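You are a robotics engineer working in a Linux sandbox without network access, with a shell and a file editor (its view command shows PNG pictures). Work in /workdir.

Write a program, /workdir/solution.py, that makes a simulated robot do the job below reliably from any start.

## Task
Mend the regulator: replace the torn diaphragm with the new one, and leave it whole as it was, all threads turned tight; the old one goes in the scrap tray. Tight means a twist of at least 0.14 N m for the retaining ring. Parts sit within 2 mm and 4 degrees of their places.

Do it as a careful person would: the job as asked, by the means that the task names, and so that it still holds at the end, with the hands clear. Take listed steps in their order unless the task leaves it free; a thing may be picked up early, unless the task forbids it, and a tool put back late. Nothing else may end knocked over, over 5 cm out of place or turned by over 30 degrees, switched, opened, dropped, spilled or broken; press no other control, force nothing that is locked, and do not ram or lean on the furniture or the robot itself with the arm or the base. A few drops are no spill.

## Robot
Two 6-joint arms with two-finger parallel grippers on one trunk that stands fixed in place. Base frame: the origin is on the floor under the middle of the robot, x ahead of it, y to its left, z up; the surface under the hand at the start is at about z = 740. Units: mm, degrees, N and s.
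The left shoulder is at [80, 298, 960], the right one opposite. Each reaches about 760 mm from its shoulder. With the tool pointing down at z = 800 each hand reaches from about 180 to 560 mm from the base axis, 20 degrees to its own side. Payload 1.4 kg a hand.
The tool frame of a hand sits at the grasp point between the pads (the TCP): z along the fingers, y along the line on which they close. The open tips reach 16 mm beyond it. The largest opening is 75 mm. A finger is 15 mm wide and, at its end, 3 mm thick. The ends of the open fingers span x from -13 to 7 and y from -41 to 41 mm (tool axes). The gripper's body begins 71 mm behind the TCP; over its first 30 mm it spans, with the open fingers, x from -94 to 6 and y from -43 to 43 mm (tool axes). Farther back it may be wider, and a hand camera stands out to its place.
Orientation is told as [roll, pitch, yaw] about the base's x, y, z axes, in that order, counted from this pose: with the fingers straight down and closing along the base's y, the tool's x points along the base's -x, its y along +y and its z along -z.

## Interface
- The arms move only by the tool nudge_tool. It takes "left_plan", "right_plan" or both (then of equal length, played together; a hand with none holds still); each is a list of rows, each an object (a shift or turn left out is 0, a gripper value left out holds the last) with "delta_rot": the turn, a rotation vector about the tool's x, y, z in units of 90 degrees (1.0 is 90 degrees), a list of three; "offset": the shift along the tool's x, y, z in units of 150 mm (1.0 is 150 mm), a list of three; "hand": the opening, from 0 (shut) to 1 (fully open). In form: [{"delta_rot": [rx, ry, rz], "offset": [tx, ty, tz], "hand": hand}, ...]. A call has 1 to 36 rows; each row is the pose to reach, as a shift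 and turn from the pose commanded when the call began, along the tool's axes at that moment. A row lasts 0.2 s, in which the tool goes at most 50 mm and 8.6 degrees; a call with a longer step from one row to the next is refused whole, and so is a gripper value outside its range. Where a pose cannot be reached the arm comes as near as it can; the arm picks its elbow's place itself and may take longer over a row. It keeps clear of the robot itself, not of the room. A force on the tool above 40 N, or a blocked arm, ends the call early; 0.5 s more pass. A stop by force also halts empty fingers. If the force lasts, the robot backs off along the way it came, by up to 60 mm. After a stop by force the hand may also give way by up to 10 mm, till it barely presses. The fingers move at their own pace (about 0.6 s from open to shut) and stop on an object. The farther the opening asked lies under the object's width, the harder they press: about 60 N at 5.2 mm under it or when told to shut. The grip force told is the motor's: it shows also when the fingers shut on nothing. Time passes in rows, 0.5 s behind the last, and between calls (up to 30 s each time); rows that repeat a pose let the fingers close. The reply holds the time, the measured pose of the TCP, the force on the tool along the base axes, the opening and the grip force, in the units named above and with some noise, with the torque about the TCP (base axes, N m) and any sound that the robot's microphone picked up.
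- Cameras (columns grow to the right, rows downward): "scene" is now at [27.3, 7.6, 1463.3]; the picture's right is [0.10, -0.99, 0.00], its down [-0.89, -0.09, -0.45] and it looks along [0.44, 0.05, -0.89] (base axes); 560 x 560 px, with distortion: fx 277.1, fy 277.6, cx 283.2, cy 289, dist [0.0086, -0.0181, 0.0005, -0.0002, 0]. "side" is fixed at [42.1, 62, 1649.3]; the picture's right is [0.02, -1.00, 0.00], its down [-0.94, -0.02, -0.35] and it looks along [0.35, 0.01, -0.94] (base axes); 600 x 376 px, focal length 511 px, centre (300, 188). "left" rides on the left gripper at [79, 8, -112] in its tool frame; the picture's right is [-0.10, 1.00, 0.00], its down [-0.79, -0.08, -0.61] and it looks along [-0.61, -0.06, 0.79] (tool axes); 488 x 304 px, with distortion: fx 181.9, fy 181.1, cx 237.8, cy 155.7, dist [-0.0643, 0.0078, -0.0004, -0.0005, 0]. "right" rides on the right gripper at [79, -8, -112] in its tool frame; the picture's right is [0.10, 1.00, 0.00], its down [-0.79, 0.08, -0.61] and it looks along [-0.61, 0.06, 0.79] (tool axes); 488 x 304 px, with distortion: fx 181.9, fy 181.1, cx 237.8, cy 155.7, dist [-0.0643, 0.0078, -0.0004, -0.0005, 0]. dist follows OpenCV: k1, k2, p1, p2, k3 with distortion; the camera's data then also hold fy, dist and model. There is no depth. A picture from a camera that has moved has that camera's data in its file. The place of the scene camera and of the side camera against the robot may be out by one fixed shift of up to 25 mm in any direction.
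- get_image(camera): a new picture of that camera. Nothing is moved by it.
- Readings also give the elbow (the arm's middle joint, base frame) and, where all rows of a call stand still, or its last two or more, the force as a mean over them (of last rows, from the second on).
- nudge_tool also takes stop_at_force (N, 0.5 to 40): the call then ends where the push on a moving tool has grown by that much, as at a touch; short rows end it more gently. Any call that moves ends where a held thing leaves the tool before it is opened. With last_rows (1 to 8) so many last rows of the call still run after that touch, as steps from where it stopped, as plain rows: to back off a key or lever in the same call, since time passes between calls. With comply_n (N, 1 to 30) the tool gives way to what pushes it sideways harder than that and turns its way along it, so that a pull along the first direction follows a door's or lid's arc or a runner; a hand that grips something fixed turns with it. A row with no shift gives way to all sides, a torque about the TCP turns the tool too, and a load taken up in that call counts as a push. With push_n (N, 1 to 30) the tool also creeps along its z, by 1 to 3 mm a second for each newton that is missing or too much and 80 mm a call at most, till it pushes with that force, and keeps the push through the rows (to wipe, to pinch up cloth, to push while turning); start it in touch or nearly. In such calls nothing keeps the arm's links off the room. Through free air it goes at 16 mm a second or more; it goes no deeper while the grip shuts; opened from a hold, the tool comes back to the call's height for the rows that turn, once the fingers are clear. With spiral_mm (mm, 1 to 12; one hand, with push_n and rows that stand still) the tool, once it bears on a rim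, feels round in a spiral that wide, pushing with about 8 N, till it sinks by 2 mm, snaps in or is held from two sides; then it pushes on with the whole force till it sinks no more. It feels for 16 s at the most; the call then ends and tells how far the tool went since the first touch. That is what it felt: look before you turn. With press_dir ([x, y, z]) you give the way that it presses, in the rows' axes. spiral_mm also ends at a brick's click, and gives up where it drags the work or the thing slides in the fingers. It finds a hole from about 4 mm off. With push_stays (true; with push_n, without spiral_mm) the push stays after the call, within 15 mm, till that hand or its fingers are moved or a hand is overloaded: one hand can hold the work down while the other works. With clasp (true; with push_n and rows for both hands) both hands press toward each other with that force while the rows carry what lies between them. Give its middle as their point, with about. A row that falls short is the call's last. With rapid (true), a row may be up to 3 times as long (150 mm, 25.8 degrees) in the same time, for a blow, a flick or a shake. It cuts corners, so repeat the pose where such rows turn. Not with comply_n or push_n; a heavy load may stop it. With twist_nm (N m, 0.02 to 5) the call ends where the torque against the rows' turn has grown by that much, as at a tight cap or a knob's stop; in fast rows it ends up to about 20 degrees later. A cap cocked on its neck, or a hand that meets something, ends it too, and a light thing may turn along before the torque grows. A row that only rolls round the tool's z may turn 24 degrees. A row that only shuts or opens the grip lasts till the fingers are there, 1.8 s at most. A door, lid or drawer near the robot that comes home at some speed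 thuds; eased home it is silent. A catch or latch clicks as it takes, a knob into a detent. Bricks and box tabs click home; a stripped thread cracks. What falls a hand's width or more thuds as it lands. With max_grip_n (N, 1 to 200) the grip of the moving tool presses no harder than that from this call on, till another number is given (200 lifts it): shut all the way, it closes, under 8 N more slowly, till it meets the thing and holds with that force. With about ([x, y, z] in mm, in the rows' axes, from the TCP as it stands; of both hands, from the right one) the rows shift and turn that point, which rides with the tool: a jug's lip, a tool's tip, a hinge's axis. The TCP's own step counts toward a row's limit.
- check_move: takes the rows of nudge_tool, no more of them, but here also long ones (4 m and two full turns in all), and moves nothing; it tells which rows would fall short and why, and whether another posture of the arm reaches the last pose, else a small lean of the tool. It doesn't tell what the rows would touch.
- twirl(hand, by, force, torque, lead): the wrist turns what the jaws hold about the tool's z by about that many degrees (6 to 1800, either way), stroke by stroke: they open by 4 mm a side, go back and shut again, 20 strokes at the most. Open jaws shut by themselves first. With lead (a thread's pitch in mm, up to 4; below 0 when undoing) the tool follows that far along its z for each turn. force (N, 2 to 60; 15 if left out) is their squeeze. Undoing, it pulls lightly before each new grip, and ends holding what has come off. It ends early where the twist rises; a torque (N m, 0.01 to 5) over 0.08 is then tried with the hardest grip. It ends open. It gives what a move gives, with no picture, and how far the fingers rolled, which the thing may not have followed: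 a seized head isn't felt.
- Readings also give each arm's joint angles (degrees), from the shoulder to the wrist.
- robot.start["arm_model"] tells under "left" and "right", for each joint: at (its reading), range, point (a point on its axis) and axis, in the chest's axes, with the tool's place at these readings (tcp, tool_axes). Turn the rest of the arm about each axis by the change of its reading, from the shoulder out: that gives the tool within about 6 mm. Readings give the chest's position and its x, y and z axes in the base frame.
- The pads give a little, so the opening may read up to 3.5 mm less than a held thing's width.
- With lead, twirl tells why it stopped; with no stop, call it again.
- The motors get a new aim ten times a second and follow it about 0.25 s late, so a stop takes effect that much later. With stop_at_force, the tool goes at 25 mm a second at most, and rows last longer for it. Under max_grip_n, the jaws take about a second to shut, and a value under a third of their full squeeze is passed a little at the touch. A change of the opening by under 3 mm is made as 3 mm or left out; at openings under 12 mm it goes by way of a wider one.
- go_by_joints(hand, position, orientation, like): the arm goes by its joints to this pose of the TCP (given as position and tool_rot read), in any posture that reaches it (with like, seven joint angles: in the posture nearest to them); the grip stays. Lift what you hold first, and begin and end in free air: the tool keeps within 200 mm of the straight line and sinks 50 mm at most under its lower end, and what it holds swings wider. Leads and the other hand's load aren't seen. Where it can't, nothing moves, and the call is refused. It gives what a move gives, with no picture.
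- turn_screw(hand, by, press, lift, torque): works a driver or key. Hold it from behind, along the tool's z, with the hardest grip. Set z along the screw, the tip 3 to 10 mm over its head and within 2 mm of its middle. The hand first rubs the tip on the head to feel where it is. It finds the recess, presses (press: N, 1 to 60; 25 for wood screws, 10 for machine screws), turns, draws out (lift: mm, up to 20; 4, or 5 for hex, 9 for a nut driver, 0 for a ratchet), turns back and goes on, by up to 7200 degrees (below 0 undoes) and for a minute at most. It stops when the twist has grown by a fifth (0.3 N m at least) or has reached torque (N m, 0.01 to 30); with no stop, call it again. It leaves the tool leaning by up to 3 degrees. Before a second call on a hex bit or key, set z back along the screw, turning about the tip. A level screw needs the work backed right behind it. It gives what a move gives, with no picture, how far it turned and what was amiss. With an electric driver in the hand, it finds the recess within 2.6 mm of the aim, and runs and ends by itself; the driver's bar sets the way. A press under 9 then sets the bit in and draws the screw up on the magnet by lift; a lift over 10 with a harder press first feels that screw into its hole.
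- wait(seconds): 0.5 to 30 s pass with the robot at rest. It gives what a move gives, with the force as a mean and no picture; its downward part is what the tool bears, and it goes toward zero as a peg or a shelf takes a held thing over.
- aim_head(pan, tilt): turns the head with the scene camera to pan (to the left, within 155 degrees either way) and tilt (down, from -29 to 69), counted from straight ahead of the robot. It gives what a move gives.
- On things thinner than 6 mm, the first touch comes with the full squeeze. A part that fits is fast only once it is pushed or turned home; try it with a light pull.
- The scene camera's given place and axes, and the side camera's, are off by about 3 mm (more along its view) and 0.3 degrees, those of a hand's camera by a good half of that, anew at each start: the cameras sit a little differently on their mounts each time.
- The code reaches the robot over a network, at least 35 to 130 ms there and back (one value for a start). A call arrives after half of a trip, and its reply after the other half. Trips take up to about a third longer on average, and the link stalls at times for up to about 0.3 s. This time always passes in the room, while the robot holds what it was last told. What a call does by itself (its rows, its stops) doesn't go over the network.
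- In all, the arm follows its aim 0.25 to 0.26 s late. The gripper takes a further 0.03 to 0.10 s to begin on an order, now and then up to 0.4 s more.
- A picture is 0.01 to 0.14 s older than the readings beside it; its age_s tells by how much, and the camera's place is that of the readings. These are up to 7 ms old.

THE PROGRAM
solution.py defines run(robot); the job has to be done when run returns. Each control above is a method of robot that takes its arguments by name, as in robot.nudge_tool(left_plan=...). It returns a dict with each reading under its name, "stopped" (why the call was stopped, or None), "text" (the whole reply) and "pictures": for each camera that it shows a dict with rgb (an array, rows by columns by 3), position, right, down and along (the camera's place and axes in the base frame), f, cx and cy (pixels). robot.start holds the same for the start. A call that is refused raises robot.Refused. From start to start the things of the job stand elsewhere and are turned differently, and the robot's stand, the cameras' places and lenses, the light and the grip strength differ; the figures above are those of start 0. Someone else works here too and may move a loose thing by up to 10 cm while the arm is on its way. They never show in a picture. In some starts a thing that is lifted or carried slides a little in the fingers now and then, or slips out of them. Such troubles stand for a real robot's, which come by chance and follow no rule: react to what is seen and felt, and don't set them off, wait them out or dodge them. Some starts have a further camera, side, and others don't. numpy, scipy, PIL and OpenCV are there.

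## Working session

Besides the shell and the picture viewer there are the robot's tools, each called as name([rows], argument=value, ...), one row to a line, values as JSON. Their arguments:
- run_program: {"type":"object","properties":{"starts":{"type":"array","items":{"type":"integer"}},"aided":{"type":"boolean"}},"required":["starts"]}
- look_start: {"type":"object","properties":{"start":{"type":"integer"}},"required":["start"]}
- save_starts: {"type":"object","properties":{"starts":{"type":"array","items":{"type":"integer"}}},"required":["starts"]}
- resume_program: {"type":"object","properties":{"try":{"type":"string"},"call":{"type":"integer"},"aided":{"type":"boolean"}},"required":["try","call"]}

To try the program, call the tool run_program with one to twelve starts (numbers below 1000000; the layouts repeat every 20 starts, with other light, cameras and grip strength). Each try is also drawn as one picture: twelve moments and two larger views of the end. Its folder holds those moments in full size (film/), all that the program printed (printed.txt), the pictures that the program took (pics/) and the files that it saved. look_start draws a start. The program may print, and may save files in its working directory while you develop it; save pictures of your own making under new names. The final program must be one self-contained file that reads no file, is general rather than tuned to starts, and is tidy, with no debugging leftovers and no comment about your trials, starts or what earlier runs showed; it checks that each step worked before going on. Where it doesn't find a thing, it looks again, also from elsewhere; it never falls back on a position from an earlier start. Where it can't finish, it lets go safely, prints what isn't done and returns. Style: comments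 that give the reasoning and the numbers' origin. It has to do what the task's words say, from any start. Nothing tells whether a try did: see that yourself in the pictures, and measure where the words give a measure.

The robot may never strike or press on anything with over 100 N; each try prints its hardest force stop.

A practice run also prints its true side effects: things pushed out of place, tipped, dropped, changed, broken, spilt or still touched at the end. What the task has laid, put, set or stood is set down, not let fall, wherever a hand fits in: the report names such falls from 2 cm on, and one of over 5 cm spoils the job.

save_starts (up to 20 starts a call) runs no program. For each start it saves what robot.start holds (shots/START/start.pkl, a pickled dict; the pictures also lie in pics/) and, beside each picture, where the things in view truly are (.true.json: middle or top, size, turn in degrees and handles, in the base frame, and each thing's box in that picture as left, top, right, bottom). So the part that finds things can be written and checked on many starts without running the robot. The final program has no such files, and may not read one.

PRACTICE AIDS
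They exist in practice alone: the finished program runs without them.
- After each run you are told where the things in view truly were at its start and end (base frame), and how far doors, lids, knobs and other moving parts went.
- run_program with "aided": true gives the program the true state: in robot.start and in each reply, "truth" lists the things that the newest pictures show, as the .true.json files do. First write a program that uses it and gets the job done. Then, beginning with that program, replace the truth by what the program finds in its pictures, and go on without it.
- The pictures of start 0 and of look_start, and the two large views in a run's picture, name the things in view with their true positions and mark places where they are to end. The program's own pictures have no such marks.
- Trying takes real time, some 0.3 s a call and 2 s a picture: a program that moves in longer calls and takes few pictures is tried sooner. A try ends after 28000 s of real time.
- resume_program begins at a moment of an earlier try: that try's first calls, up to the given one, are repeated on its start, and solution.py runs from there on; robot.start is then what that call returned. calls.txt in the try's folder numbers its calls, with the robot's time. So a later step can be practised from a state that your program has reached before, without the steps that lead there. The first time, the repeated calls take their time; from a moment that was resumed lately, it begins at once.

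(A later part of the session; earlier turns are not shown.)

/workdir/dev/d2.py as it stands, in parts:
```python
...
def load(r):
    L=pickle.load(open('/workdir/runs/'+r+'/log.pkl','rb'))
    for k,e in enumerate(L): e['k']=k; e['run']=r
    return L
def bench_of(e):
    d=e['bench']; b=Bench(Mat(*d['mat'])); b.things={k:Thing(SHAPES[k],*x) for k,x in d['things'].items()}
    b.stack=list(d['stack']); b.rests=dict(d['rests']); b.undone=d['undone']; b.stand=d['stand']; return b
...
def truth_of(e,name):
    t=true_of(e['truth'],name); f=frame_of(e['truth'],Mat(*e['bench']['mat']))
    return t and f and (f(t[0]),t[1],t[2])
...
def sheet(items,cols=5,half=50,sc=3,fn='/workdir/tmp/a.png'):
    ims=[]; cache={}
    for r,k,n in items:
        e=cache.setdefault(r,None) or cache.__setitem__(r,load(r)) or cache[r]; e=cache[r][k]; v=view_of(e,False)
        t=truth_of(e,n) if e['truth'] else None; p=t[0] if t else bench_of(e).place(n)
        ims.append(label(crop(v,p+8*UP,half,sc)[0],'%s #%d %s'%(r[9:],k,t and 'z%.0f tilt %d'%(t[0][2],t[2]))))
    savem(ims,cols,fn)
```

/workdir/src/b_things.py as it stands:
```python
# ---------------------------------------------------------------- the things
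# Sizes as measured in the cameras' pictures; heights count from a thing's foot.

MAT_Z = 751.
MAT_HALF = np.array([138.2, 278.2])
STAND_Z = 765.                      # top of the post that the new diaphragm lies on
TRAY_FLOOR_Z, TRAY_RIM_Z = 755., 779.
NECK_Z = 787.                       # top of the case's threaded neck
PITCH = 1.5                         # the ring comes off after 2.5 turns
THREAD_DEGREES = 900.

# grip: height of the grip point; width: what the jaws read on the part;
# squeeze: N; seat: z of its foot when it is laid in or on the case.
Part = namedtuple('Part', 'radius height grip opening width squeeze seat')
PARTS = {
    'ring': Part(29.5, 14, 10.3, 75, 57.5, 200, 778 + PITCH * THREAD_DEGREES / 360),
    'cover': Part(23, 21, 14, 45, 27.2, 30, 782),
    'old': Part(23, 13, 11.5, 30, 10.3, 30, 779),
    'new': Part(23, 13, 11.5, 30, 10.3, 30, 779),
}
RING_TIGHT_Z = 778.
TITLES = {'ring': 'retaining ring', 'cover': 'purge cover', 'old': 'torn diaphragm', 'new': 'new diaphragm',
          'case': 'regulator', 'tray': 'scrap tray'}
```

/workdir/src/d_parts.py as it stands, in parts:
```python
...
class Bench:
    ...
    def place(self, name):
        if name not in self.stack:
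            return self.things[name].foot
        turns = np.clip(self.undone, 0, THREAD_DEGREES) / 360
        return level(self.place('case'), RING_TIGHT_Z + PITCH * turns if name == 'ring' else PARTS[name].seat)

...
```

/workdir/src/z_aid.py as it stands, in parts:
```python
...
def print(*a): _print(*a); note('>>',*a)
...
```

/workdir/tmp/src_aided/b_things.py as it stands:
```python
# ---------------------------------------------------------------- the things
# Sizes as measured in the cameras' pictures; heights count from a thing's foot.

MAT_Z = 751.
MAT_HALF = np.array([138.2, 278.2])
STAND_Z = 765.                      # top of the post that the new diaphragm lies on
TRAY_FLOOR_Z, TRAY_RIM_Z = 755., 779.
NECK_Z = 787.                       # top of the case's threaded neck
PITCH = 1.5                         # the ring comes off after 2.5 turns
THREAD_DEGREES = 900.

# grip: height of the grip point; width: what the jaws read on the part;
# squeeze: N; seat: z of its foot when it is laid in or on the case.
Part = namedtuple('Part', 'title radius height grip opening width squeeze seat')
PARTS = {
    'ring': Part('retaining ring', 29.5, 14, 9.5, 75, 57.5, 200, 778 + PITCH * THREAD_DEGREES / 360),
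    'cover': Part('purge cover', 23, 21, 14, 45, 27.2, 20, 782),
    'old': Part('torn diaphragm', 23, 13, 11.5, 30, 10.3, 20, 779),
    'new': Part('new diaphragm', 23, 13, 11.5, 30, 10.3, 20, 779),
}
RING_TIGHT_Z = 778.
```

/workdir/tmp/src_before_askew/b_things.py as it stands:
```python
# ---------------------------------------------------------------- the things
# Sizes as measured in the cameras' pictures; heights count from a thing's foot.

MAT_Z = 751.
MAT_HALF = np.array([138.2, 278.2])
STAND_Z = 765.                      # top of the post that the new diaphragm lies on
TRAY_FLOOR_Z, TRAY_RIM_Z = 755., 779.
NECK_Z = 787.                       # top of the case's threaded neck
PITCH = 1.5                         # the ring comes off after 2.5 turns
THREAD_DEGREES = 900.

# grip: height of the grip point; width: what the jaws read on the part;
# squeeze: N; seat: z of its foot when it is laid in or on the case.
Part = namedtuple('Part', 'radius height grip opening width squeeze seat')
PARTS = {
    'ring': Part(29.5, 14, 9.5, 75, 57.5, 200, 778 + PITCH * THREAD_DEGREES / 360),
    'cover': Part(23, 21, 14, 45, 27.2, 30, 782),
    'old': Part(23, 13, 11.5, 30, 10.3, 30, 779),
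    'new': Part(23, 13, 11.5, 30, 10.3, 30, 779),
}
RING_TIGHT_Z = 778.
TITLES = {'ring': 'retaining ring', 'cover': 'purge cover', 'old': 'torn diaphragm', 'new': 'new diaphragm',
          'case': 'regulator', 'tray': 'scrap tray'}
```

run_program(starts=[68,69,70,71,72,73,74,75,76,77,78,79], aided=true)

```text
start 68: the program ran to its end; ended at 425 s after 346 calls; force stops 0; side effects: none; picture: runs/032_start68/film.png
truly, at the start (base frame, mm): new diaphragm middle [325.0, 255.0, 771.0], turned 90.0 degrees; purge cover middle [380.0, 120.0, 792.0], turned -90.0 degrees; retaining ring middle [380.0, 120.0, 785.0], turned -90.0 degrees; scrap top [410.0, -75.0, 755.0], turned -90.0 degrees; scrap tray middle [410.0, -75.0, 765.0], turned -90.0 degrees; regulator case middle [363.0, 118.0, 769.0], turned -90.0 degrees; regulator job board middle [355.0, 120.0, 752.0], turned -90.0 degrees; regulator leaflet middle [624.0, 91.0, 873.0], turned -92.0 degrees; blue hose middle [502.0, -305.0, 744.0]
truly, at the end (base frame, mm): new diaphragm middle [381.0, 117.0, 785.0], turned 61.0 degrees; purge cover middle [381.0, 117.0, 792.0], turned -91.0 degrees; retaining ring middle [381.0, 117.0, 785.0], turned 23.0 degrees; torn diaphragm middle [413.0, -72.0, 761.0], turned -101.0 degrees; scrap top [410.0, -75.0, 755.0], turned -90.0 degrees; red hose middle [502.0, -423.0, 744.0]; blue hose middle [502.0, -305.0, 744.0]; regulator case middle [364.0, 115.0, 769.0], turned -91.0 degrees; regulator job board middle [355.0, 120.0, 752.0], turned -90.0 degrees; red hose plug middle [607.0, -391.0, 747.0], turned -90.0 degrees; blue hose plug middle [607.0, -337.0, 747.0], turned -90.0 degrees; scrap tray middle [410.0, -75.0, 765.0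], turned -90.0 degrees; red hose plug middle [607.0, -455.0, 747.0], turned -90.0 degrees; blue hose plug middle [607.0, -273.0, 747.0], turned -90.0 degrees; green hose plug middle [607.0, -509.0, 747.0], turned -90.0 degrees; regulator leaflet middle [624.0, 91.0, 873.0], turned -92.0 degrees
The regulator is mended and tight, and the torn diaphragm lies in the scrap tray.

start 69: the program ran to its end; ended at 470 s after 391 calls; force stops 0; side effects: none; picture: runs/032_start69/film.png
truly, at the start (base frame, mm): new diaphragm middle [425.0, 205.0, 771.0], turned 90.0 degrees; purge cover middle [480.0, 70.0, 792.0], turned -90.0 degrees; retaining ring middle [480.0, 70.0, 785.0], turned -90.0 degrees; scrap top [510.0, -125.0, 755.0], turned -90.0 degrees; regulator case middle [463.0, 68.0, 769.0], turned -90.0 degrees; regulator job board middle [455.0, 70.0, 752.0], turned -90.0 degrees; scrap tray middle [510.0, -125.0, 765.0], turned -90.0 degrees; regulator leaflet middle [720.0, 112.0, 873.0], turned -88.0 degrees
truly, at the end (base frame, mm): new diaphragm middle [479.0, 68.0, 785.0], turned 59.0 degrees; purge cover middle [479.0, 68.0, 792.0], turned -91.0 degrees; retaining ring middle [479.0, 68.0, 785.0], turned 18.0 degrees; torn diaphragm middle [511.0, -127.0, 761.0], turned -98.0 degrees; scrap top [510.0, -125.0, 755.0], turned -90.0 degrees; blue hose middle [602.0, -355.0, 744.0]; red hose middle [602.0, -473.0, 744.0]; scrap tray middle [510.0, -125.0, 765.0], turned -90.0 degrees; regulator case middle [462.0, 67.0, 769.0], turned -93.0 degrees; regulator job board middle [455.0, 70.0, 752.0], turned -90.0 degrees
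The regulator is mended and tight, and the torn diaphragm lies in the scrap tray.

start 70: the program ran to its end; ended at 486 s after 401 calls; force stops 0; side effects: none; picture: runs/032_start70/film.png
truly, at the start (base frame, mm): new diaphragm middle [325.0, 105.0, 771.0], turned 90.0 degrees; purge cover middle [380.0, -30.0, 792.0], turned -90.0 degrees; retaining ring middle [380.0, -30.0, 785.0], turned -90.0 degrees; scrap top [410.0, -225.0, 755.0], turned -90.0 degrees; regulator case middle [363.0, -32.0, 769.0], turned -90.0 degrees; regulator job board middle [355.0, -30.0, 752.0], turned -90.0 degrees; scrap tray middle [410.0, -225.0, 765.0], turned -90.0 degrees; regulator leaflet middle [611.0, -89.0, 873.0], turned -91.0 degrees; blue hose middle [502.0, -455.0, 744.0]
truly, at the end (base frame, mm): new diaphragm middle [381.0, -32.0, 785.0], turned 67.0 degrees; purge cover middle [381.0, -32.0, 792.0], turned -102.0 degrees; retaining ring middle [381.0, -32.0, 785.0], turned 17.0 degrees; torn diaphragm middle [412.0, -227.0, 761.0], turned -111.0 degrees; scrap top [410.0, -225.0, 755.0], turned -90.0 degrees; scrap tray middle [410.0, -225.0, 765.0], turned -90.0 degrees; blue hose middle [502.0, -455.0, 744.0]; red hose middle [502.0, -573.0, 744.0]; blue hose plug middle [608.0, -423.0, 747.0], turned -90.0 degrees; blue hose plug middle [608.0, -487.0, 747.0], turned -90.0 degrees; regulator case middle [364.0, -35.0, 769.0], turned -90.0 degrees; regulator job board middle [355.0, -30.0, 752.0], turned -90.0 degrees; regulator leaflet middle [611.0, -89.0, 873.0], turned -91.0 degrees
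The regulator is mended and tight, and the torn diaphragm lies in the scrap tray.

start 71: the program ran to its end; ended at 521 s after 435 calls; force stops 0; side effects: none; picture: runs/032_start71/film.png
truly, at the start (base frame, mm): new diaphragm middle [425.0, 105.0, 771.0], turned 90.0 degrees; purge cover middle [480.0, -30.0, 792.0], turned -90.0 degrees; retaining ring middle [480.0, -30.0, 785.0], turned -90.0 degrees; scrap top [510.0, -225.0, 755.0], turned -90.0 degrees; regulator case middle [463.0, -32.0, 769.0], turned -90.0 degrees; regulator job board middle [455.0, -30.0, 752.0], turned -90.0 degrees; scrap tray middle [510.0, -225.0, 765.0], turned -90.0 degrees
truly, at the end (base frame, mm): new diaphragm middle [481.0, -31.0, 785.0], turned 73.0 degrees; purge cover middle [480.0, -31.0, 792.0], turned -86.0 degrees; retaining ring middle [481.0, -31.0, 785.0], turned 122.0 degrees; torn diaphragm middle [514.0, -226.0, 761.0], turned -108.0 degrees; scrap top [510.0, -225.0, 755.0], turned -90.0 degrees; scrap tray middle [510.0, -225.0, 765.0], turned -90.0 degrees; blue hose middle [602.0, -455.0, 744.0]; regulator case middle [464.0, -32.0, 769.0], turned -93.0 degrees; regulator job board middle [455.0, -30.0, 752.0], turned -90.0 degrees; red hose middle [602.0, -573.0, 744.0]
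Trouble: the retaining ring is still on its thread.
The regulator is mended and tight, and the torn diaphragm lies in the scrap tray.

start 72: the program ran to its end; ended at 447 s after 348 calls; force stops 0; side effects: none; picture: runs/032_start72/film.png
truly, at the start (base frame, mm): new diaphragm middle [275.0, 155.0, 771.0], turned 90.0 degrees; purge cover middle [330.0, 20.0, 792.0], turned -90.0 degrees; retaining ring middle [330.0, 20.0, 785.0], turned -90.0 degrees; scrap top [360.0, -175.0, 755.0], turned -90.0 degrees; scrap tray middle [360.0, -175.0, 765.0], turned -90.0 degrees; regulator case middle [313.0, 18.0, 769.0], turned -90.0 degrees; regulator job board middle [305.0, 20.0, 752.0], turned -90.0 degrees; regulator leaflet middle [600.0, 11.0, 873.0], turned -92.0 degrees; blue hose middle [452.0, -405.0, 744.0]; blue hose plug middle [557.0, -373.0, 747.0], turned -90.0 degrees
truly, at the end (base frame, mm): new diaphragm middle [331.0, 19.0, 785.0], turned 77.0 degrees; purge cover middle [331.0, 20.0, 792.0], turned -96.0 degrees; retaining ring middle [331.0, 20.0, 785.0], turned 16.0 degrees; torn diaphragm middle [361.0, -178.0, 761.0], turned -108.0 degrees; scrap top [360.0, -175.0, 755.0], turned -90.0 degrees; blue hose middle [452.0, -405.0, 744.0]; scrap tray middle [360.0, -175.0, 765.0], turned -90.0 degrees; red hose middle [452.0, -523.0, 744.0]; blue hose plug middle [557.0, -373.0, 747.0], turned -90.0 degrees; blue hose plug middle [557.0, -437.0, 747.0], turned -90.0 degrees; red hose plug middle [557.0, -491.0, 747.0], turned -90.0 degrees; red hose plug middle [557.0, -555.0, 747.0], turned -90.0 degrees; regulator case middle [314.0, 18.0, 769.0], turned -93.0 degrees; green hose plug middle [557.0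, -609.0, 747.0], turned -90.0 degrees; regulator job board middle [305.0, 20.0, 752.0], turned -90.0 degrees
The regulator is mended and tight, and the torn diaphragm lies in the scrap tray.

start 73: the program ran to its end; ended at 449 s after 373 calls; force stops 0; side effects: none; picture: runs/032_start73/film.png
truly, at the start (base frame, mm): new diaphragm middle [375.0, 155.0, 771.0], turned 90.0 degrees; purge cover middle [430.0, 20.0, 792.0], turned -90.0 degrees; retaining ring middle [430.0, 20.0, 785.0], turned -90.0 degrees; scrap top [460.0, -175.0, 755.0], turned -90.0 degrees; scrap tray middle [460.0, -175.0, 765.0], turned -90.0 degrees; regulator case middle [413.0, 18.0, 769.0], turned -90.0 degrees; regulator job board middle [405.0, 20.0, 752.0], turned -90.0 degrees; regulator leaflet middle [670.0, 17.0, 873.0], turned -90.0 degrees; blue hose middle [552.0, -405.0, 744.0]
truly, at the end (base frame, mm): new diaphragm middle [429.0, 18.0, 785.0], turned 62.0 degrees; purge cover middle [429.0, 17.0, 792.0], turned -98.0 degrees; retaining ring middle [429.0, 18.0, 785.0], turned 14.0 degrees; torn diaphragm middle [463.0, -178.0, 761.0], turned -107.0 degrees; scrap top [460.0, -175.0, 755.0], turned -90.0 degrees; scrap tray middle [460.0, -175.0, 765.0], turned -90.0 degrees; blue hose middle [552.0, -405.0, 744.0]; red hose middle [552.0, -523.0, 744.0]; regulator case middle [412.0, 16.0, 769.0], turned -93.0 degrees; regulator job board middle [405.0, 20.0, 752.0], turned -90.0 degrees; blue hose plug middle [658.0, -373.0, 747.0], turned -90.0 degrees; blue hose plug middle [658.0, -437.0, 747.0], turned -90.0 degrees; red hose plug middle [658.0, -491.0, 747.0], turned -90.0 degrees
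The regulator is mended and tight, and the torn diaphragm lies in the scrap tray.

start 74: the program ran to its end; ended at 265 s after 221 calls; force stops 0; side effects: ss case was pushed out of place; ss ring is still touched; picture: runs/032_start74/film.png
truly, at the start (base frame, mm): new diaphragm middle [425.0, 155.0, 771.0], turned 90.0 degrees; purge cover middle [480.0, 20.0, 792.0], turned -90.0 degrees; retaining ring middle [480.0, 20.0, 785.0], turned -90.0 degrees; scrap top [510.0, -175.0, 755.0], turned -90.0 degrees; regulator case middle [463.0, 18.0, 769.0], turned -90.0 degrees; regulator job board middle [455.0, 20.0, 752.0], turned -90.0 degrees; scrap tray middle [510.0, -175.0, 765.0], turned -90.0 degrees
truly, at the end (base frame, mm): new diaphragm middle [442.0, 168.0, 767.0], turned 95.0 degrees; purge cover middle [360.0, 217.0, 822.0], turned -63.0 degrees; retaining ring middle [360.0, 217.0, 818.0], turned -136.0 degrees; scrap top [510.0, -175.0, 755.0], turned -90.0 degrees; regulator case middle [346.0, 207.0, 799.0], turned -63.0 degrees; regulator job board middle [455.0, 20.0, 752.0], turned -90.0 degrees; scrap tray middle [510.0, -175.0, 765.0], turned -90.0 degrees; blue hose middle [602.0, -405.0, 744.0]; red hose middle [602.0, -523.0, 744.0]; regulator leaflet middle [733.0, -26.0, 873.0], turned -91.0 degrees
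Trouble: there is no free place on the mat.
Trouble: there is no free place on the mat.
Trouble: there is no free place on the mat.
Trouble: there is no free place on the mat.
Trouble: there is no free place on the mat.
Trouble: there is no free place on the mat.
Trouble: there is no free place on the mat.
Trouble: there is no free place on the mat.
Trouble: there is no free place on the mat.
Not done: take the retaining ring off; lift the purge cover out; put the torn diaphragm in the scrap tray; put the new diaphragm in; put the purge cover back; screw the retaining ring on tight; set the regulator straight; take the hands away.

start 75: the program ran to its end; ended at 434 s after 364 calls; force stops 0; side effects: none; picture: runs/032_start75/film.png
truly, at the start (base frame, mm): new diaphragm middle [275.0, 155.0, 771.0], turned 90.0 degrees; purge cover middle [330.0, 20.0, 792.0], turned -90.0 degrees; retaining ring middle [330.0, 20.0, 785.0], turned -90.0 degrees; scrap top [360.0, -175.0, 755.0], turned -90.0 degrees; scrap tray middle [360.0, -175.0, 765.0], turned -90.0 degrees; regulator case middle [313.0, 18.0, 769.0], turned -90.0 degrees; regulator job board middle [305.0, 20.0, 752.0], turned -90.0 degrees; regulator leaflet middle [569.0, -4.0, 873.0], turned -87.0 degrees; blue hose middle [452.0, -405.0, 744.0]; blue hose plug middle [557.0, -373.0, 747.0], turned -90.0 degrees
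truly, at the end (base frame, mm): new diaphragm middle [332.0, 19.0, 785.0], turned 79.0 degrees; purge cover middle [332.0, 19.0, 792.0], turned -95.0 degrees; retaining ring middle [332.0, 19.0, 785.0], turned 19.0 degrees; torn diaphragm middle [361.0, -180.0, 761.0], turned -112.0 degrees; scrap top [360.0, -175.0, 755.0], turned -90.0 degrees; blue hose middle [452.0, -405.0, 744.0]; scrap tray middle [360.0, -175.0, 765.0], turned -90.0 degrees; red hose middle [452.0, -523.0, 744.0]; blue hose plug middle [557.0, -373.0, 747.0], turned -90.0 degrees; blue hose plug middle [557.0, -437.0, 747.0], turned -90.0 degrees; red hose plug middle [557.0, -491.0, 747.0], turned -90.0 degrees; red hose plug middle [557.0, -555.0, 747.0], turned -90.0 degrees; regulator case middle [315.0, 17.0, 769.0], turned -92.0 degrees; green hose plug middle [557.0, -609.0, 747.0], turned -90.0 degrees; regulator job board middle [305.0, 20.0, 752.0], turned -90.0 degrees
The regulator is mended and tight, and the torn diaphragm lies in the scrap tray.

start 76: the program ran to its end; ended at 451 s after 395 calls; force stops 0; side effects: none; picture: runs/032_start76/film.png
truly, at the start (base frame, mm): new diaphragm middle [275.0, 155.0, 771.0], turned 90.0 degrees; purge cover middle [330.0, 20.0, 792.0], turned -90.0 degrees; retaining ring middle [330.0, 20.0, 785.0], turned -90.0 degrees; scrap top [360.0, -175.0, 755.0], turned -90.0 degrees; scrap tray middle [360.0, -175.0, 765.0], turned -90.0 degrees; regulator case middle [313.0, 18.0, 769.0], turned -90.0 degrees; regulator job board middle [305.0, 20.0, 752.0], turned -90.0 degrees; regulator leaflet middle [610.0, -58.0, 873.0], turned -94.0 degrees; blue hose middle [452.0, -405.0, 744.0]; blue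 hose plug middle [558.0, -373.0, 747.0], turned -90.0 degrees
truly, at the end (base frame, mm): new diaphragm middle [331.0, 17.0, 785.0], turned 81.0 degrees; purge cover middle [331.0, 17.0, 792.0], turned -78.0 degrees; retaining ring middle [331.0, 17.0, 785.0], turned 20.0 degrees; torn diaphragm middle [360.0, -179.0, 761.0], turned -110.0 degrees; scrap top [360.0, -175.0, 755.0], turned -90.0 degrees; blue hose middle [452.0, -405.0, 744.0]; scrap tray middle [360.0, -175.0, 765.0], turned -90.0 degrees; red hose middle [452.0, -523.0, 744.0]; blue hose plug middle [558.0, -373.0, 747.0], turned -90.0 degrees; blue hose plug middle [558.0, -437.0, 747.0], turned -90.0 degrees; red hose plug middle [558.0, -491.0, 747.0], turned -90.0 degrees; red hose plug middle [558.0, -555.0, 747.0], turned -90.0 degrees; regulator case middle [314.0, 15.0, 769.0], turned -91.0 degrees; green hose plug middle [558.0, -609.0, 747.0], turned -90.0 degrees; regulator job board middle [305.0, 20.0, 752.0], turned -90.0 degrees
The regulator is mended and tight, and the torn diaphragm lies in the scrap tray.

start 77: the program ran to its end; ended at 424 s after 368 calls; force stops 0; side effects: none; picture: runs/032_start77/film.png
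truly, at the start (base frame, mm): new diaphragm middle [275.0, 205.0, 771.0], turned 90.0 degrees; purge cover middle [330.0, 70.0, 792.0], turned -90.0 degrees; retaining ring middle [330.0, 70.0, 785.0], turned -90.0 degrees; scrap top [360.0, -125.0, 755.0], turned -90.0 degrees; regulator case middle [313.0, 68.0, 769.0], turned -90.0 degrees; scrap tray middle [360.0, -125.0, 765.0], turned -90.0 degrees; regulator job board middle [305.0, 70.0, 752.0], turned -90.0 degrees; regulator leaflet middle [617.0, 37.0, 873.0], turned -93.0 degrees; blue hose middle [452.0, -355.0, 744.0]
truly, at the end (base frame, mm): new diaphragm middle [330.0, 70.0, 785.0], turned 77.0 degrees; purge cover middle [329.0, 71.0, 792.0], turned -95.0 degrees; retaining ring middle [329.0, 71.0, 785.0], turned 9.0 degrees; torn diaphragm middle [359.0, -127.0, 761.0], turned -106.0 degrees; scrap top [360.0, -125.0, 755.0], turned -90.0 degrees; blue hose middle [452.0, -355.0, 744.0]; red hose middle [452.0, -473.0, 744.0]; scrap tray middle [360.0, -125.0, 765.0], turned -90.0 degrees; blue hose plug middle [558.0, -387.0, 747.0], turned -90.0 degrees; blue hose plug middle [558.0, -323.0, 747.0], turned -90.0 degrees; red hose plug middle [558.0, -441.0, 747.0], turned -90.0 degrees; red hose plug middle [558.0, -505.0, 747.0], turned -90.0 degrees; regulator case middle [312.0, 69.0, 769.0], turned -91.0 degrees; regulator job board middle [305.0, 70.0, 752.0], turned -90.0 degrees; green hose plug middle [558.0, -559.0, 747.0], turned -90.0 degrees
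The regulator is mended and tight, and the torn diaphragm lies in the scrap tray.

start 78: the program ran to its end; ended at 458 s after 384 calls; force stops 0; side effects: none; picture: runs/032_start78/film.png
truly, at the start (base frame, mm): new diaphragm middle [425.0, 55.0, 771.0], turned 90.0 degrees; purge cover middle [480.0, -80.0, 792.0], turned -90.0 degrees; retaining ring middle [480.0, -80.0, 785.0], turned -90.0 degrees; scrap top [510.0, -275.0, 755.0], turned -90.0 degrees; regulator case middle [463.0, -82.0, 769.0], turned -90.0 degrees; scrap tray middle [510.0, -275.0, 765.0], turned -90.0 degrees; regulator job board middle [455.0, -80.0, 752.0], turned -90.0 degrees; regulator leaflet middle [715.0, -48.0, 873.0], turned -91.0 degrees
truly, at the end (base frame, mm): new diaphragm middle [480.0, -82.0, 785.0], turned 77.0 degrees; purge cover middle [479.0, -82.0, 792.0], turned -84.0 degrees; retaining ring middle [479.0, -82.0, 785.0], turned 33.0 degrees; torn diaphragm middle [514.0, -279.0, 761.0], turned -111.0 degrees; scrap top [510.0, -275.0, 755.0], turned -90.0 degrees; scrap tray middle [510.0, -275.0, 765.0], turned -90.0 degrees; regulator case middle [462.0, -84.0, 769.0], turned -91.0 degrees; regulator job board middle [455.0, -80.0, 752.0], turned -90.0 degrees; blue hose middle [602.0, -505.0, 744.0]
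The regulator is mended and tight, and the torn diaphragm lies in the scrap tray.

start 79: the program ran to its end; ended at 444 s after 385 calls; force stops 0; side effects: none; picture: runs/032_start79/film.png
truly, at the start (base frame, mm): new diaphragm middle [275.0, 205.0, 771.0], turned 90.0 degrees; purge cover middle [330.0, 70.0, 792.0], turned -90.0 degrees; retaining ring middle [330.0, 70.0, 785.0], turned -90.0 degrees; scrap top [360.0, -125.0, 755.0], turned -90.0 degrees; regulator case middle [313.0, 68.0, 769.0], turned -90.0 degrees; scrap tray middle [360.0, -125.0, 765.0], turned -90.0 degrees; regulator job board middle [305.0, 70.0, 752.0], turned -90.0 degrees; regulator leaflet middle [616.0, 6.0, 873.0], turned -78.0 degrees; blue hose middle [452.0, -355.0, 744.0]
truly, at the end (base frame, mm): new diaphragm middle [330.0, 67.0, 785.0], turned 79.0 degrees; purge cover middle [330.0, 67.0, 792.0], turned -96.0 degrees; retaining ring middle [330.0, 67.0, 785.0], turned 20.0 degrees; torn diaphragm middle [362.0, -130.0, 761.0], turned -109.0 degrees; scrap top [360.0, -125.0, 755.0], turned -90.0 degrees; blue hose middle [452.0, -355.0, 744.0]; red hose middle [452.0, -473.0, 744.0]; scrap tray middle [360.0, -125.0, 765.0], turned -90.0 degrees; blue hose plug middle [558.0, -387.0, 747.0], turned -90.0 degrees; blue hose plug middle [558.0, -323.0, 747.0], turned -90.0 degrees; red hose plug middle [558.0, -441.0, 747.0], turned -90.0 degrees; red hose plug middle [558.0, -505.0, 747.0], turned -90.0 degrees; regulator case middle [313.0, 65.0, 769.0], turned -92.0 degrees; regulator job board middle [305.0, 70.0, 752.0], turned -90.0 degrees; green hose plug middle [558.0, -559.0, 747.0], turned -90.0 degrees
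The regulator is mended and tight, and the torn diaphragm lies in the scrap tray.
```

```bash
cd /workdir; head -75 runs/032_start74/notes.txt | cut -c1-165 | tail -52; echo ------; grep -v "push\|grasp" runs/032_start71/notes.txt | cut -c1-165 | sed -n 20,48p
```

```text
   #12 see case OK 0.85 [490.6  23.3 751. ] 2 err [-0.3  1.1  0. ] tilt 0 yawerr -3 edges 142
  grasp ring   t69 left [490.3  23.3 790. ] aim [-0.3  0.   0.2] yaw -112 F [-4.4  1.6  0.9] Tz 0.02 w 57.1 59.1
  push 10      t70 left [489.7  23.  788.5] aim [-0.7 -0.3 -1.5] yaw -112 F [ 2.1 -1.2 10. ] Tz 0.00 w 57.1 59.1
  push 10      t73 left [489.5  24.1 788. ] aim [-0.8  0.7 -2. ] yaw 45 F [-2.7  4.4  9. ] Tz -0.07 w 57.1 58.9
   #13 see case OK 0.89 [490.6  22.3 751. ] 6 err [-0.3  0.1  0. ] tilt 0 yawerr 1 edges 148
  STROKE (np.float64(630.3463811248582), 10.0) {} (False, np.float64(0.022259967426656365)) undone 513 true rel 164.0
   #14 see case OK 0.87 [489.9  22.3 751. ] 3 err [-1.   0.1  0. ] tilt 0 yawerr -2 edges 141
  grasp ring   t88 left [489.   23.  789.2] aim [-0.9  0.7 -1.2] yaw -112 F [-0.8 -0.1  0. ] Tz -0.01 w 57.1 59.1
  push 10      t88 left [488.2  24.2 786.9] aim [-0.8  1.2 -2.3] yaw -112 F [-1.3  0.7  9. ] Tz 0.03 w 57.1 59.3
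  push 10      t92 left [488.4  24.  787. ] aim [-0.5  1.  -2.1] yaw 46 F [-1.   1.4  7.9] Tz -0.07 w 57.1 59.0
   #15 see case OK 0.89 [488.6  22.6 751. ] 8 err [-0.1 -0.5  0. ] tilt 0 yawerr 0 edges 150
  STROKE (np.float64(476.61344664137187), 10.0) {} (False, np.float64(0.0315687994133758)) undone 667 true rel -40.0
   #16 see case OK 0.86 [488.6  24.1 751. ] 6 err [-0.1  1.   0. ] tilt 0 yawerr -2 edges 149
  grasp ring   t110 left [489.4  24.8 791.1] aim [0.8 0.7 0.1] yaw -114 F [ 0.5 -1.1  0.8] Tz 0.02 w 57.4 59.8
  push 10      t111 left [488.   25.  788.8] aim [-1.4  0.2 -2.3] yaw -114 F [-1.5  1.1  8.9] Tz 0.03 w 57.4 59.2
  push 10      t114 left [488.3  25.1 789.4] aim [-1.1  0.3 -1.7] yaw 47 F [-2.2  0.   9.2] Tz -0.02 w 57.4 58.9
   #17 see case OK 0.89 [488.1  24.6 751. ] 9 err [0.5 0.2 0. ] tilt 0 yawerr 1 edges 151
  STROKE (np.float64(323.22921623312004), 10.0) {} (False, np.float64(0.024818756522888907)) undone 824 true rel 121.0
   #18 see case OK 0.87 [487.6  25.3 751. ] 8 err [0.  0.9 0. ] tilt 0 yawerr -1 edges 150
  grasp ring   t125 left [487.8  25.6 792.3] aim [0.1 0.3 0.6] yaw -116 F [ 0.  -0.3  1.6] Tz -0.01 w 57.8 59.0
  push 10      t126 left [487.2  26.2 789.9] aim [-0.6  0.5 -2.3] yaw -116 F [-1.  0.  9.] Tz 0.04 w 57.8 59.9
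  push 10      t130 left [487.8  26.6 790.4] aim [ 0.1  0.9 -1.8] yaw 50 F [-0.4 -0.2  9.2] Tz -0.05 w 57.8 59.1
   #19 see case OK 0.88 [487.9  24.3 751. ] 10 err [ 0.3 -0.3  0. ] tilt 0 yawerr 0 edges 155
  STROKE (np.float64(166.06078717379023), 10.0) {} (False, np.float64(0.015056748671317665)) undone 987 true rel -74.0
   #20 see case OK 0.94 [486.9  24.6 751. ] 8 err [-0.7 -0.1  0. ] tilt 0 yawerr -1 edges 149
   #21 see case OK 0.93 [486.9  25.6 751. ] 9 err [-0.7  0.9  0. ] tilt 0 yawerr -1 edges 133
  grasp ring   t142 left [487.4  25.  792.7] aim [ 0.6 -0.6  0.7] yaw -33 F [-1.   0.4 -0.6] Tz 0.00 w 57.1 58.6
   #22 see case OK 0.92 [491.9  19.6 751. ] 8 err [  8.2  -6.8 -13. ] tilt 1 yawerr -1 edges 141
   #23 held ring [ 4.1 -0.5 11. ] slid 1.1 tilt 0.7 share 0.67 False err [-0.8 -0.7 -0.2] tilt 0
   bare 0.22 [387.2  88.  751. ]
   #24 held ring [0.4 2.5 8.9] slid 4.1 tilt 12.7 share 0.59 False err [4.5 2.9 2.2] tilt 1
   bare 0.41 [502.7 217.5 751. ]
   #25 held ring [ 3.8 -0.5 10.9] slid 0.9 tilt 0.7 share 0.53 False err [-1.3  0.8  1.5] tilt 1
   bare 0.08 [376.6 -47.  751. ]
   #26 held ring [ 3.4  0.7 10.7] slid 0.8 tilt 0.7 share 0.68 False err [-0.7  0.7  0.3] tilt 1
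   bare 0.34 [442.9 242.7 751. ]
   #27 held ring [ 4.3 -0.3 11.2] slid 1.3 tilt 0.0 share 0.71 False err [-1.2  0.2  0.9] tilt 0
   bare 0.24 [377.7 218.  751. ]
>> Trouble: there is no free place on the mat.
   #28 held ring [ 3.4 -0.5 10.7] slid 0.6 tilt 2.2 share 0.66 False err [-0.6 -0.7  0.2] tilt 1
   bare 0.25 [387.2  88.  751. ]
   #29 held ring [0.3 2.  9. ] slid 3.8 tilt 12.0 share 0.59 False err [4.4 1.7 2.3] tilt 0
   bare 0.36 [502.7 217.5 751. ]
   #30 held ring [ 3.8 -0.  11. ] slid 0.8 tilt 1.5 share 0.54 False err [-1.   0.5  1.5] tilt 1
   bare 0.06 [376.6 -47.  751. ]
   #31 held ring [ 3.8 -0.  11. ] slid 0.8 tilt 0.0 share 0.69 False err [-0.2  0.4 -0.2] tilt 0
   bare 0.36 [442.9 242.7 751. ]
   #32 held ring [ 3.8 -1.  11. ] slid 1.3 tilt 0.0 share 0.71 False err [-0.4 -0.3  1.2] tilt 1
   bare 0.18 [377.7 218.  751. ]
>> Trouble: there is no free place on the mat.
   #33 held ring [ 3.6 -0.  10.9] slid 0.5 tilt 0.7 share 0.71 False err [0.5 0.1 0.2] tilt 1
   bare 0.17 [387.2  88.  751. ]
------
  STROKE (np.float64(481.29791105360295), 10.0) {} (False, np.float64(0.0405778356243221)) undone 662 true rel -37.0
   #16 see case OK 0.92 [486.2 -42.  751. ] 6 err [ 0.  -0.1  0. ] tilt 0 yawerr -1 edges 138
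   #17 see case OK 0.82 [485.2 -42.2 751. ] 13 err [-0.9  0.4  0. ] tilt 0 yawerr 6 edges 159
  STROKE (np.float64(327.61194006741414), 10.0) {} (False, np.float64(0.045788094109580624)) undone 819 true rel 126.0
   #18 see case OK 0.92 [485.4 -42.7 751. ] 6 err [-0.7 -0.1  0. ] tilt 0 yawerr -1 edges 137
   #19 see case OK 0.82 [484.7 -44.  751. ] 14 err [-0.3  0.   0. ] tilt 0 yawerr 5 edges 162
  STROKE (np.float64(171.31390160678484), 10.0) {} (False, np.float64(0.04688090504926236)) undone 981 true rel -64.0
   #20 see case OK 0.88 [484.7 -45.2 751. ] 9 err [-0.3 -1.2  0. ] tilt 0 yawerr -0 edges 145
   #21 see case OK 0.88 [484.9 -45.2 751. ] 9 err [-0.  -1.2  0. ] tilt 0 yawerr 0 edges 135
   #22 see case OK 0.90 [495.9 -37.  751. ] 9 err [ 11.9   9.3 -21. ] tilt 1 yawerr 1 edges 140
>> Trouble: the retaining ring is still on its thread.
   #23 see case OK 0.92 [482.9 -48.5 751. ] 9 err [-0.1 -0.2  0. ] tilt 0 yawerr 1 edges 165
   #24 see case OK 0.90 [482.9 -49.5 751. ] 9 err [-0.1 -1.2  0. ] tilt 0 yawerr 1 edges 170
   #25 see case OK 0.93 [482.9 -49.5 751. ] 9 err [-0.1 -1.2  0. ] tilt 0 yawerr 1 edges 169
   #26 see case OK 0.88 [482.7 -51.5 751. ] 9 err [-0.4 -1.2  0. ] tilt 0 yawerr 1 edges 93
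  STROKE (-45, 10.0) {} (False, np.float64(-0.0)) undone 855 true rel -109.0
   #27 see case OK 0.93 [482.7 -50.5 751. ] 8 err [-0.4 -0.2  0. ] tilt 0 yawerr -1 edges 120
   #28 see case OK 0.84 [482.7 -51.2 751. ] 12 err [-0.3 -0.2  0. ] tilt 0 yawerr 3 edges 138
  STROKE (np.float64(134.83761921753455), 10.0) {} (False, np.float64(0.03726765855343711)) undone 984 true rel 24.0
   #29 see case OK 0.88 [482.7 -52.2 751. ] 9 err [-0.3 -1.2  0. ] tilt 0 yawerr -0 edges 146
   #30 see case OK 0.88 [482.7 -52.5 751. ] 8 err [-0.3 -1.5  0. ] tilt 0 yawerr -1 edges 136
   #31 see case OK 0.90 [482.9 -52.2 751. ] 8 err [-0.1 -0.9  0. ] tilt 0 yawerr 0 edges 140
   #32 held ring [ 3.  -0.3 10.5] slid 0.4 tilt 0.0 share 0.78 False err [ 0.4 -1.1  0.1] tilt 0
   bare 1.00 [ 418.7 -153.1  751. ]
   #33 see ring OK 0.81 [ 419.7 -154.4  751. ] mat err [-0.2 -0.4  0. ] tilt 0 edges 187
STEP 221.5 lift the purge cover out
   #34 see case OK 0.87 [482.9 -52.  751. ] 9 err [-0.1 -0.7  0. ] tilt 0 yawerr 1 edges 144
   #35 see case OK 0.88 [482.7 -52.2 751. ] 9 err [-0.4 -0.9  0. ] tilt 0 yawerr 1 edges 134
   #36 held cover [ 3.7 -0.5 12.2] slid 0.6 tilt 1.5 share 0.84 False err [-0.5 -2.1  0.2] tilt 0
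```

```bash
cd /workdir; cat > tmp/rise.py <<'E'
import sys; sys.path.insert(0,'/workdir/dev')
from d2 import *
for f in sorted(glob.glob('/workdir/runs/03*/log.pkl')):
    r=f.split('/')[-2]; L=load(r)
    for e in L[1:]:
        if e.get('held')=='ring' and 'ring off' in e['step'] and 'hand' not in e:
            p=L[e['k']-1]; t=truth_of(e,'ring'); c=truth_of(e,'case'); t0=truth_of(p,'ring'); c0=truth_of(p,'case'); s=e['cam']
            print(r,e['k'],'ring',t[0]-t0[0],'case',c[0]-c0[0],'F',e['reading'][s+'_force'],'age',e['pic'].get('age_s'),'cam',e['t']-t[0],'est',bench_of(L[e['k']+1]).place('case')-bench_of(e).place('case'))
E
python tmp/rise.py; python - <<'E'
import sys; sys.path.insert(0,'/workdir/dev')
from d2 import *
sheet([('032_start74',21,'case'),('032_start74',22,'case'),('032_start71',22,'case'),('032_start69',22,'case')],cols=4,half=70,sc=2)
E
```

```text
030_start32 22 ring [-1. -1. 26.] case [-0.93 -1.29  0.  ] F [2.0, -1.8, -0.6] age 0.108 cam [-65.73  81.78 114.94] est [-1. -1.  0.]
030_start63 22 ring [-1.99 -1.01 23.  ] case [ 0.06 -0.29  0.  ] F [-0.1, 0.0, -0.9] age 0.047 cam [-82.17  71.62 115.6 ] est [0.   0.25 0.  ]
031_start64 22 ring [-0.01 -1.   25.  ] case [ 0.07 -0.29  0.  ] F [-2.2, -1.7, -1.1] age 0.097 cam [-84.11 -63.39 110.24] est [ 1.25 -1.    0.  ]
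031_start65 22 ring [-0.99  1.01 24.  ] case [0. 0. 0.] F [-1.3, 1.6, -1.0] age 0.098 cam [-83.82  62.83 113.42] est [ 0.   -0.25  0.  ]
031_start66 24 ring [ 1.  0. 25.] case [ 1.12 -1.27  0.  ] F [2.3, 1.3, -0.3] age 0.095 cam [-75.45 -72.67 111.88] est [ 0.75 -0.5   0.  ]
031_start67 22 ring [ 0.  0. 23.] case [0. 0. 0.] F [0.3, -1.3, -0.7] age 0.047 cam [-69.57 -79.03 114.96] est [0. 0. 0.]
032_start68 22 ring [ 0. -1. 23.] case [0. 0. 0.] F [-0.7, -0.4, -1.1] age 0.044 cam [-89.77  57.21 114.21] est [-0.5  0.   0. ]
032_start69 24 ring [-1. -2. 26.] case [ 0.1  -0.28  0.  ] F [-2.6, 2.1, -0.6] age 0.036 cam [-91.36  59.19 116.17] est [-0.5  0.   0. ]
032_start70 22 ring [ 1. -1. 23.] case [ 0.07 -0.29  0.  ] F [-0.9, -0.3, -0.9] age 0.017 cam [-76.47 -75.59 113.58] est [ 0.5  -0.25  0.  ]
032_start71 22 ring [-0.99 -2.   21.  ] case [-0.91 -2.29 21.  ] F [-1.3, -0.8, -1.2] age 0.021 cam [-86.47 -61.98 116.69] est [11.    8.25  0.  ]
032_start71 31 ring [ 0. -1. 22.] case [ 0.08 -0.29  0.  ] F [0.1, -0.6, -0.5] age 0.023 cam [-87.79 -62.72 114.04] est [0.25 0.25 0.  ]
032_start72 22 ring [ 0.  1. 23.] case [0. 0. 0.] F [-0.4, 0.2, -0.5] age 0.115 cam [-67.59  82.15 113.72] est [0.  0.5 0. ]
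032_start73 22 ring [-0.01  1.   23.  ] case [0. 0. 0.] F [-1.0, -0.4, -0.9] age 0.031 cam [-78.28  68.58 115.89] est [0.   0.75 0.  ]
032_start74 22 ring [-4.99  2.02 13.  ] case [-3.91  1.73 13.  ] F [0.4, 0.1, -2.3] age 0.042 cam [-79.36  65.42 120.23] est [ 5. -6.  0.]
032_start75 22 ring [-1. -0. 23.] case [-1. -1.  0.] F [-0.3, -0.5, -1.1] age 0.05 cam [-66.16  79.87 114.28] est [0.  0.5 0. ]
032_start76 22 ring [ 1.  2. 24.] case [0.92 0.29 0.  ] F [-0.6, 0.8, -0.9] age 0.045 cam [-72.22  81.69 117.57] est [0.5 0.5 0. ]
032_start77 22 ring [ 1.01  2.   23.  ] case [1.94 2.28 0.  ] F [-0.1, 0.6, 0.4] age 0.036 cam [-80.    71.39 113.54] est [1.25 0.75 0.  ]
032_start78 22 ring [-2.  0. 23.] case [ 1.06 -0.29  0.  ] F [-0.1, -1.0, -0.5] age 0.047 cam [-91.75 -55.31 114.95] est [ 0.5  -0.25  0.  ]
032_start79 22 ring [-1.  0. 23.] case [ 0.07 -0.29  0.  ] F [0.9, 0.0, -0.3] age 0.027 cam [-75.85  73.26 112.3 ] est [-0.5  -0.25  0.  ]
```

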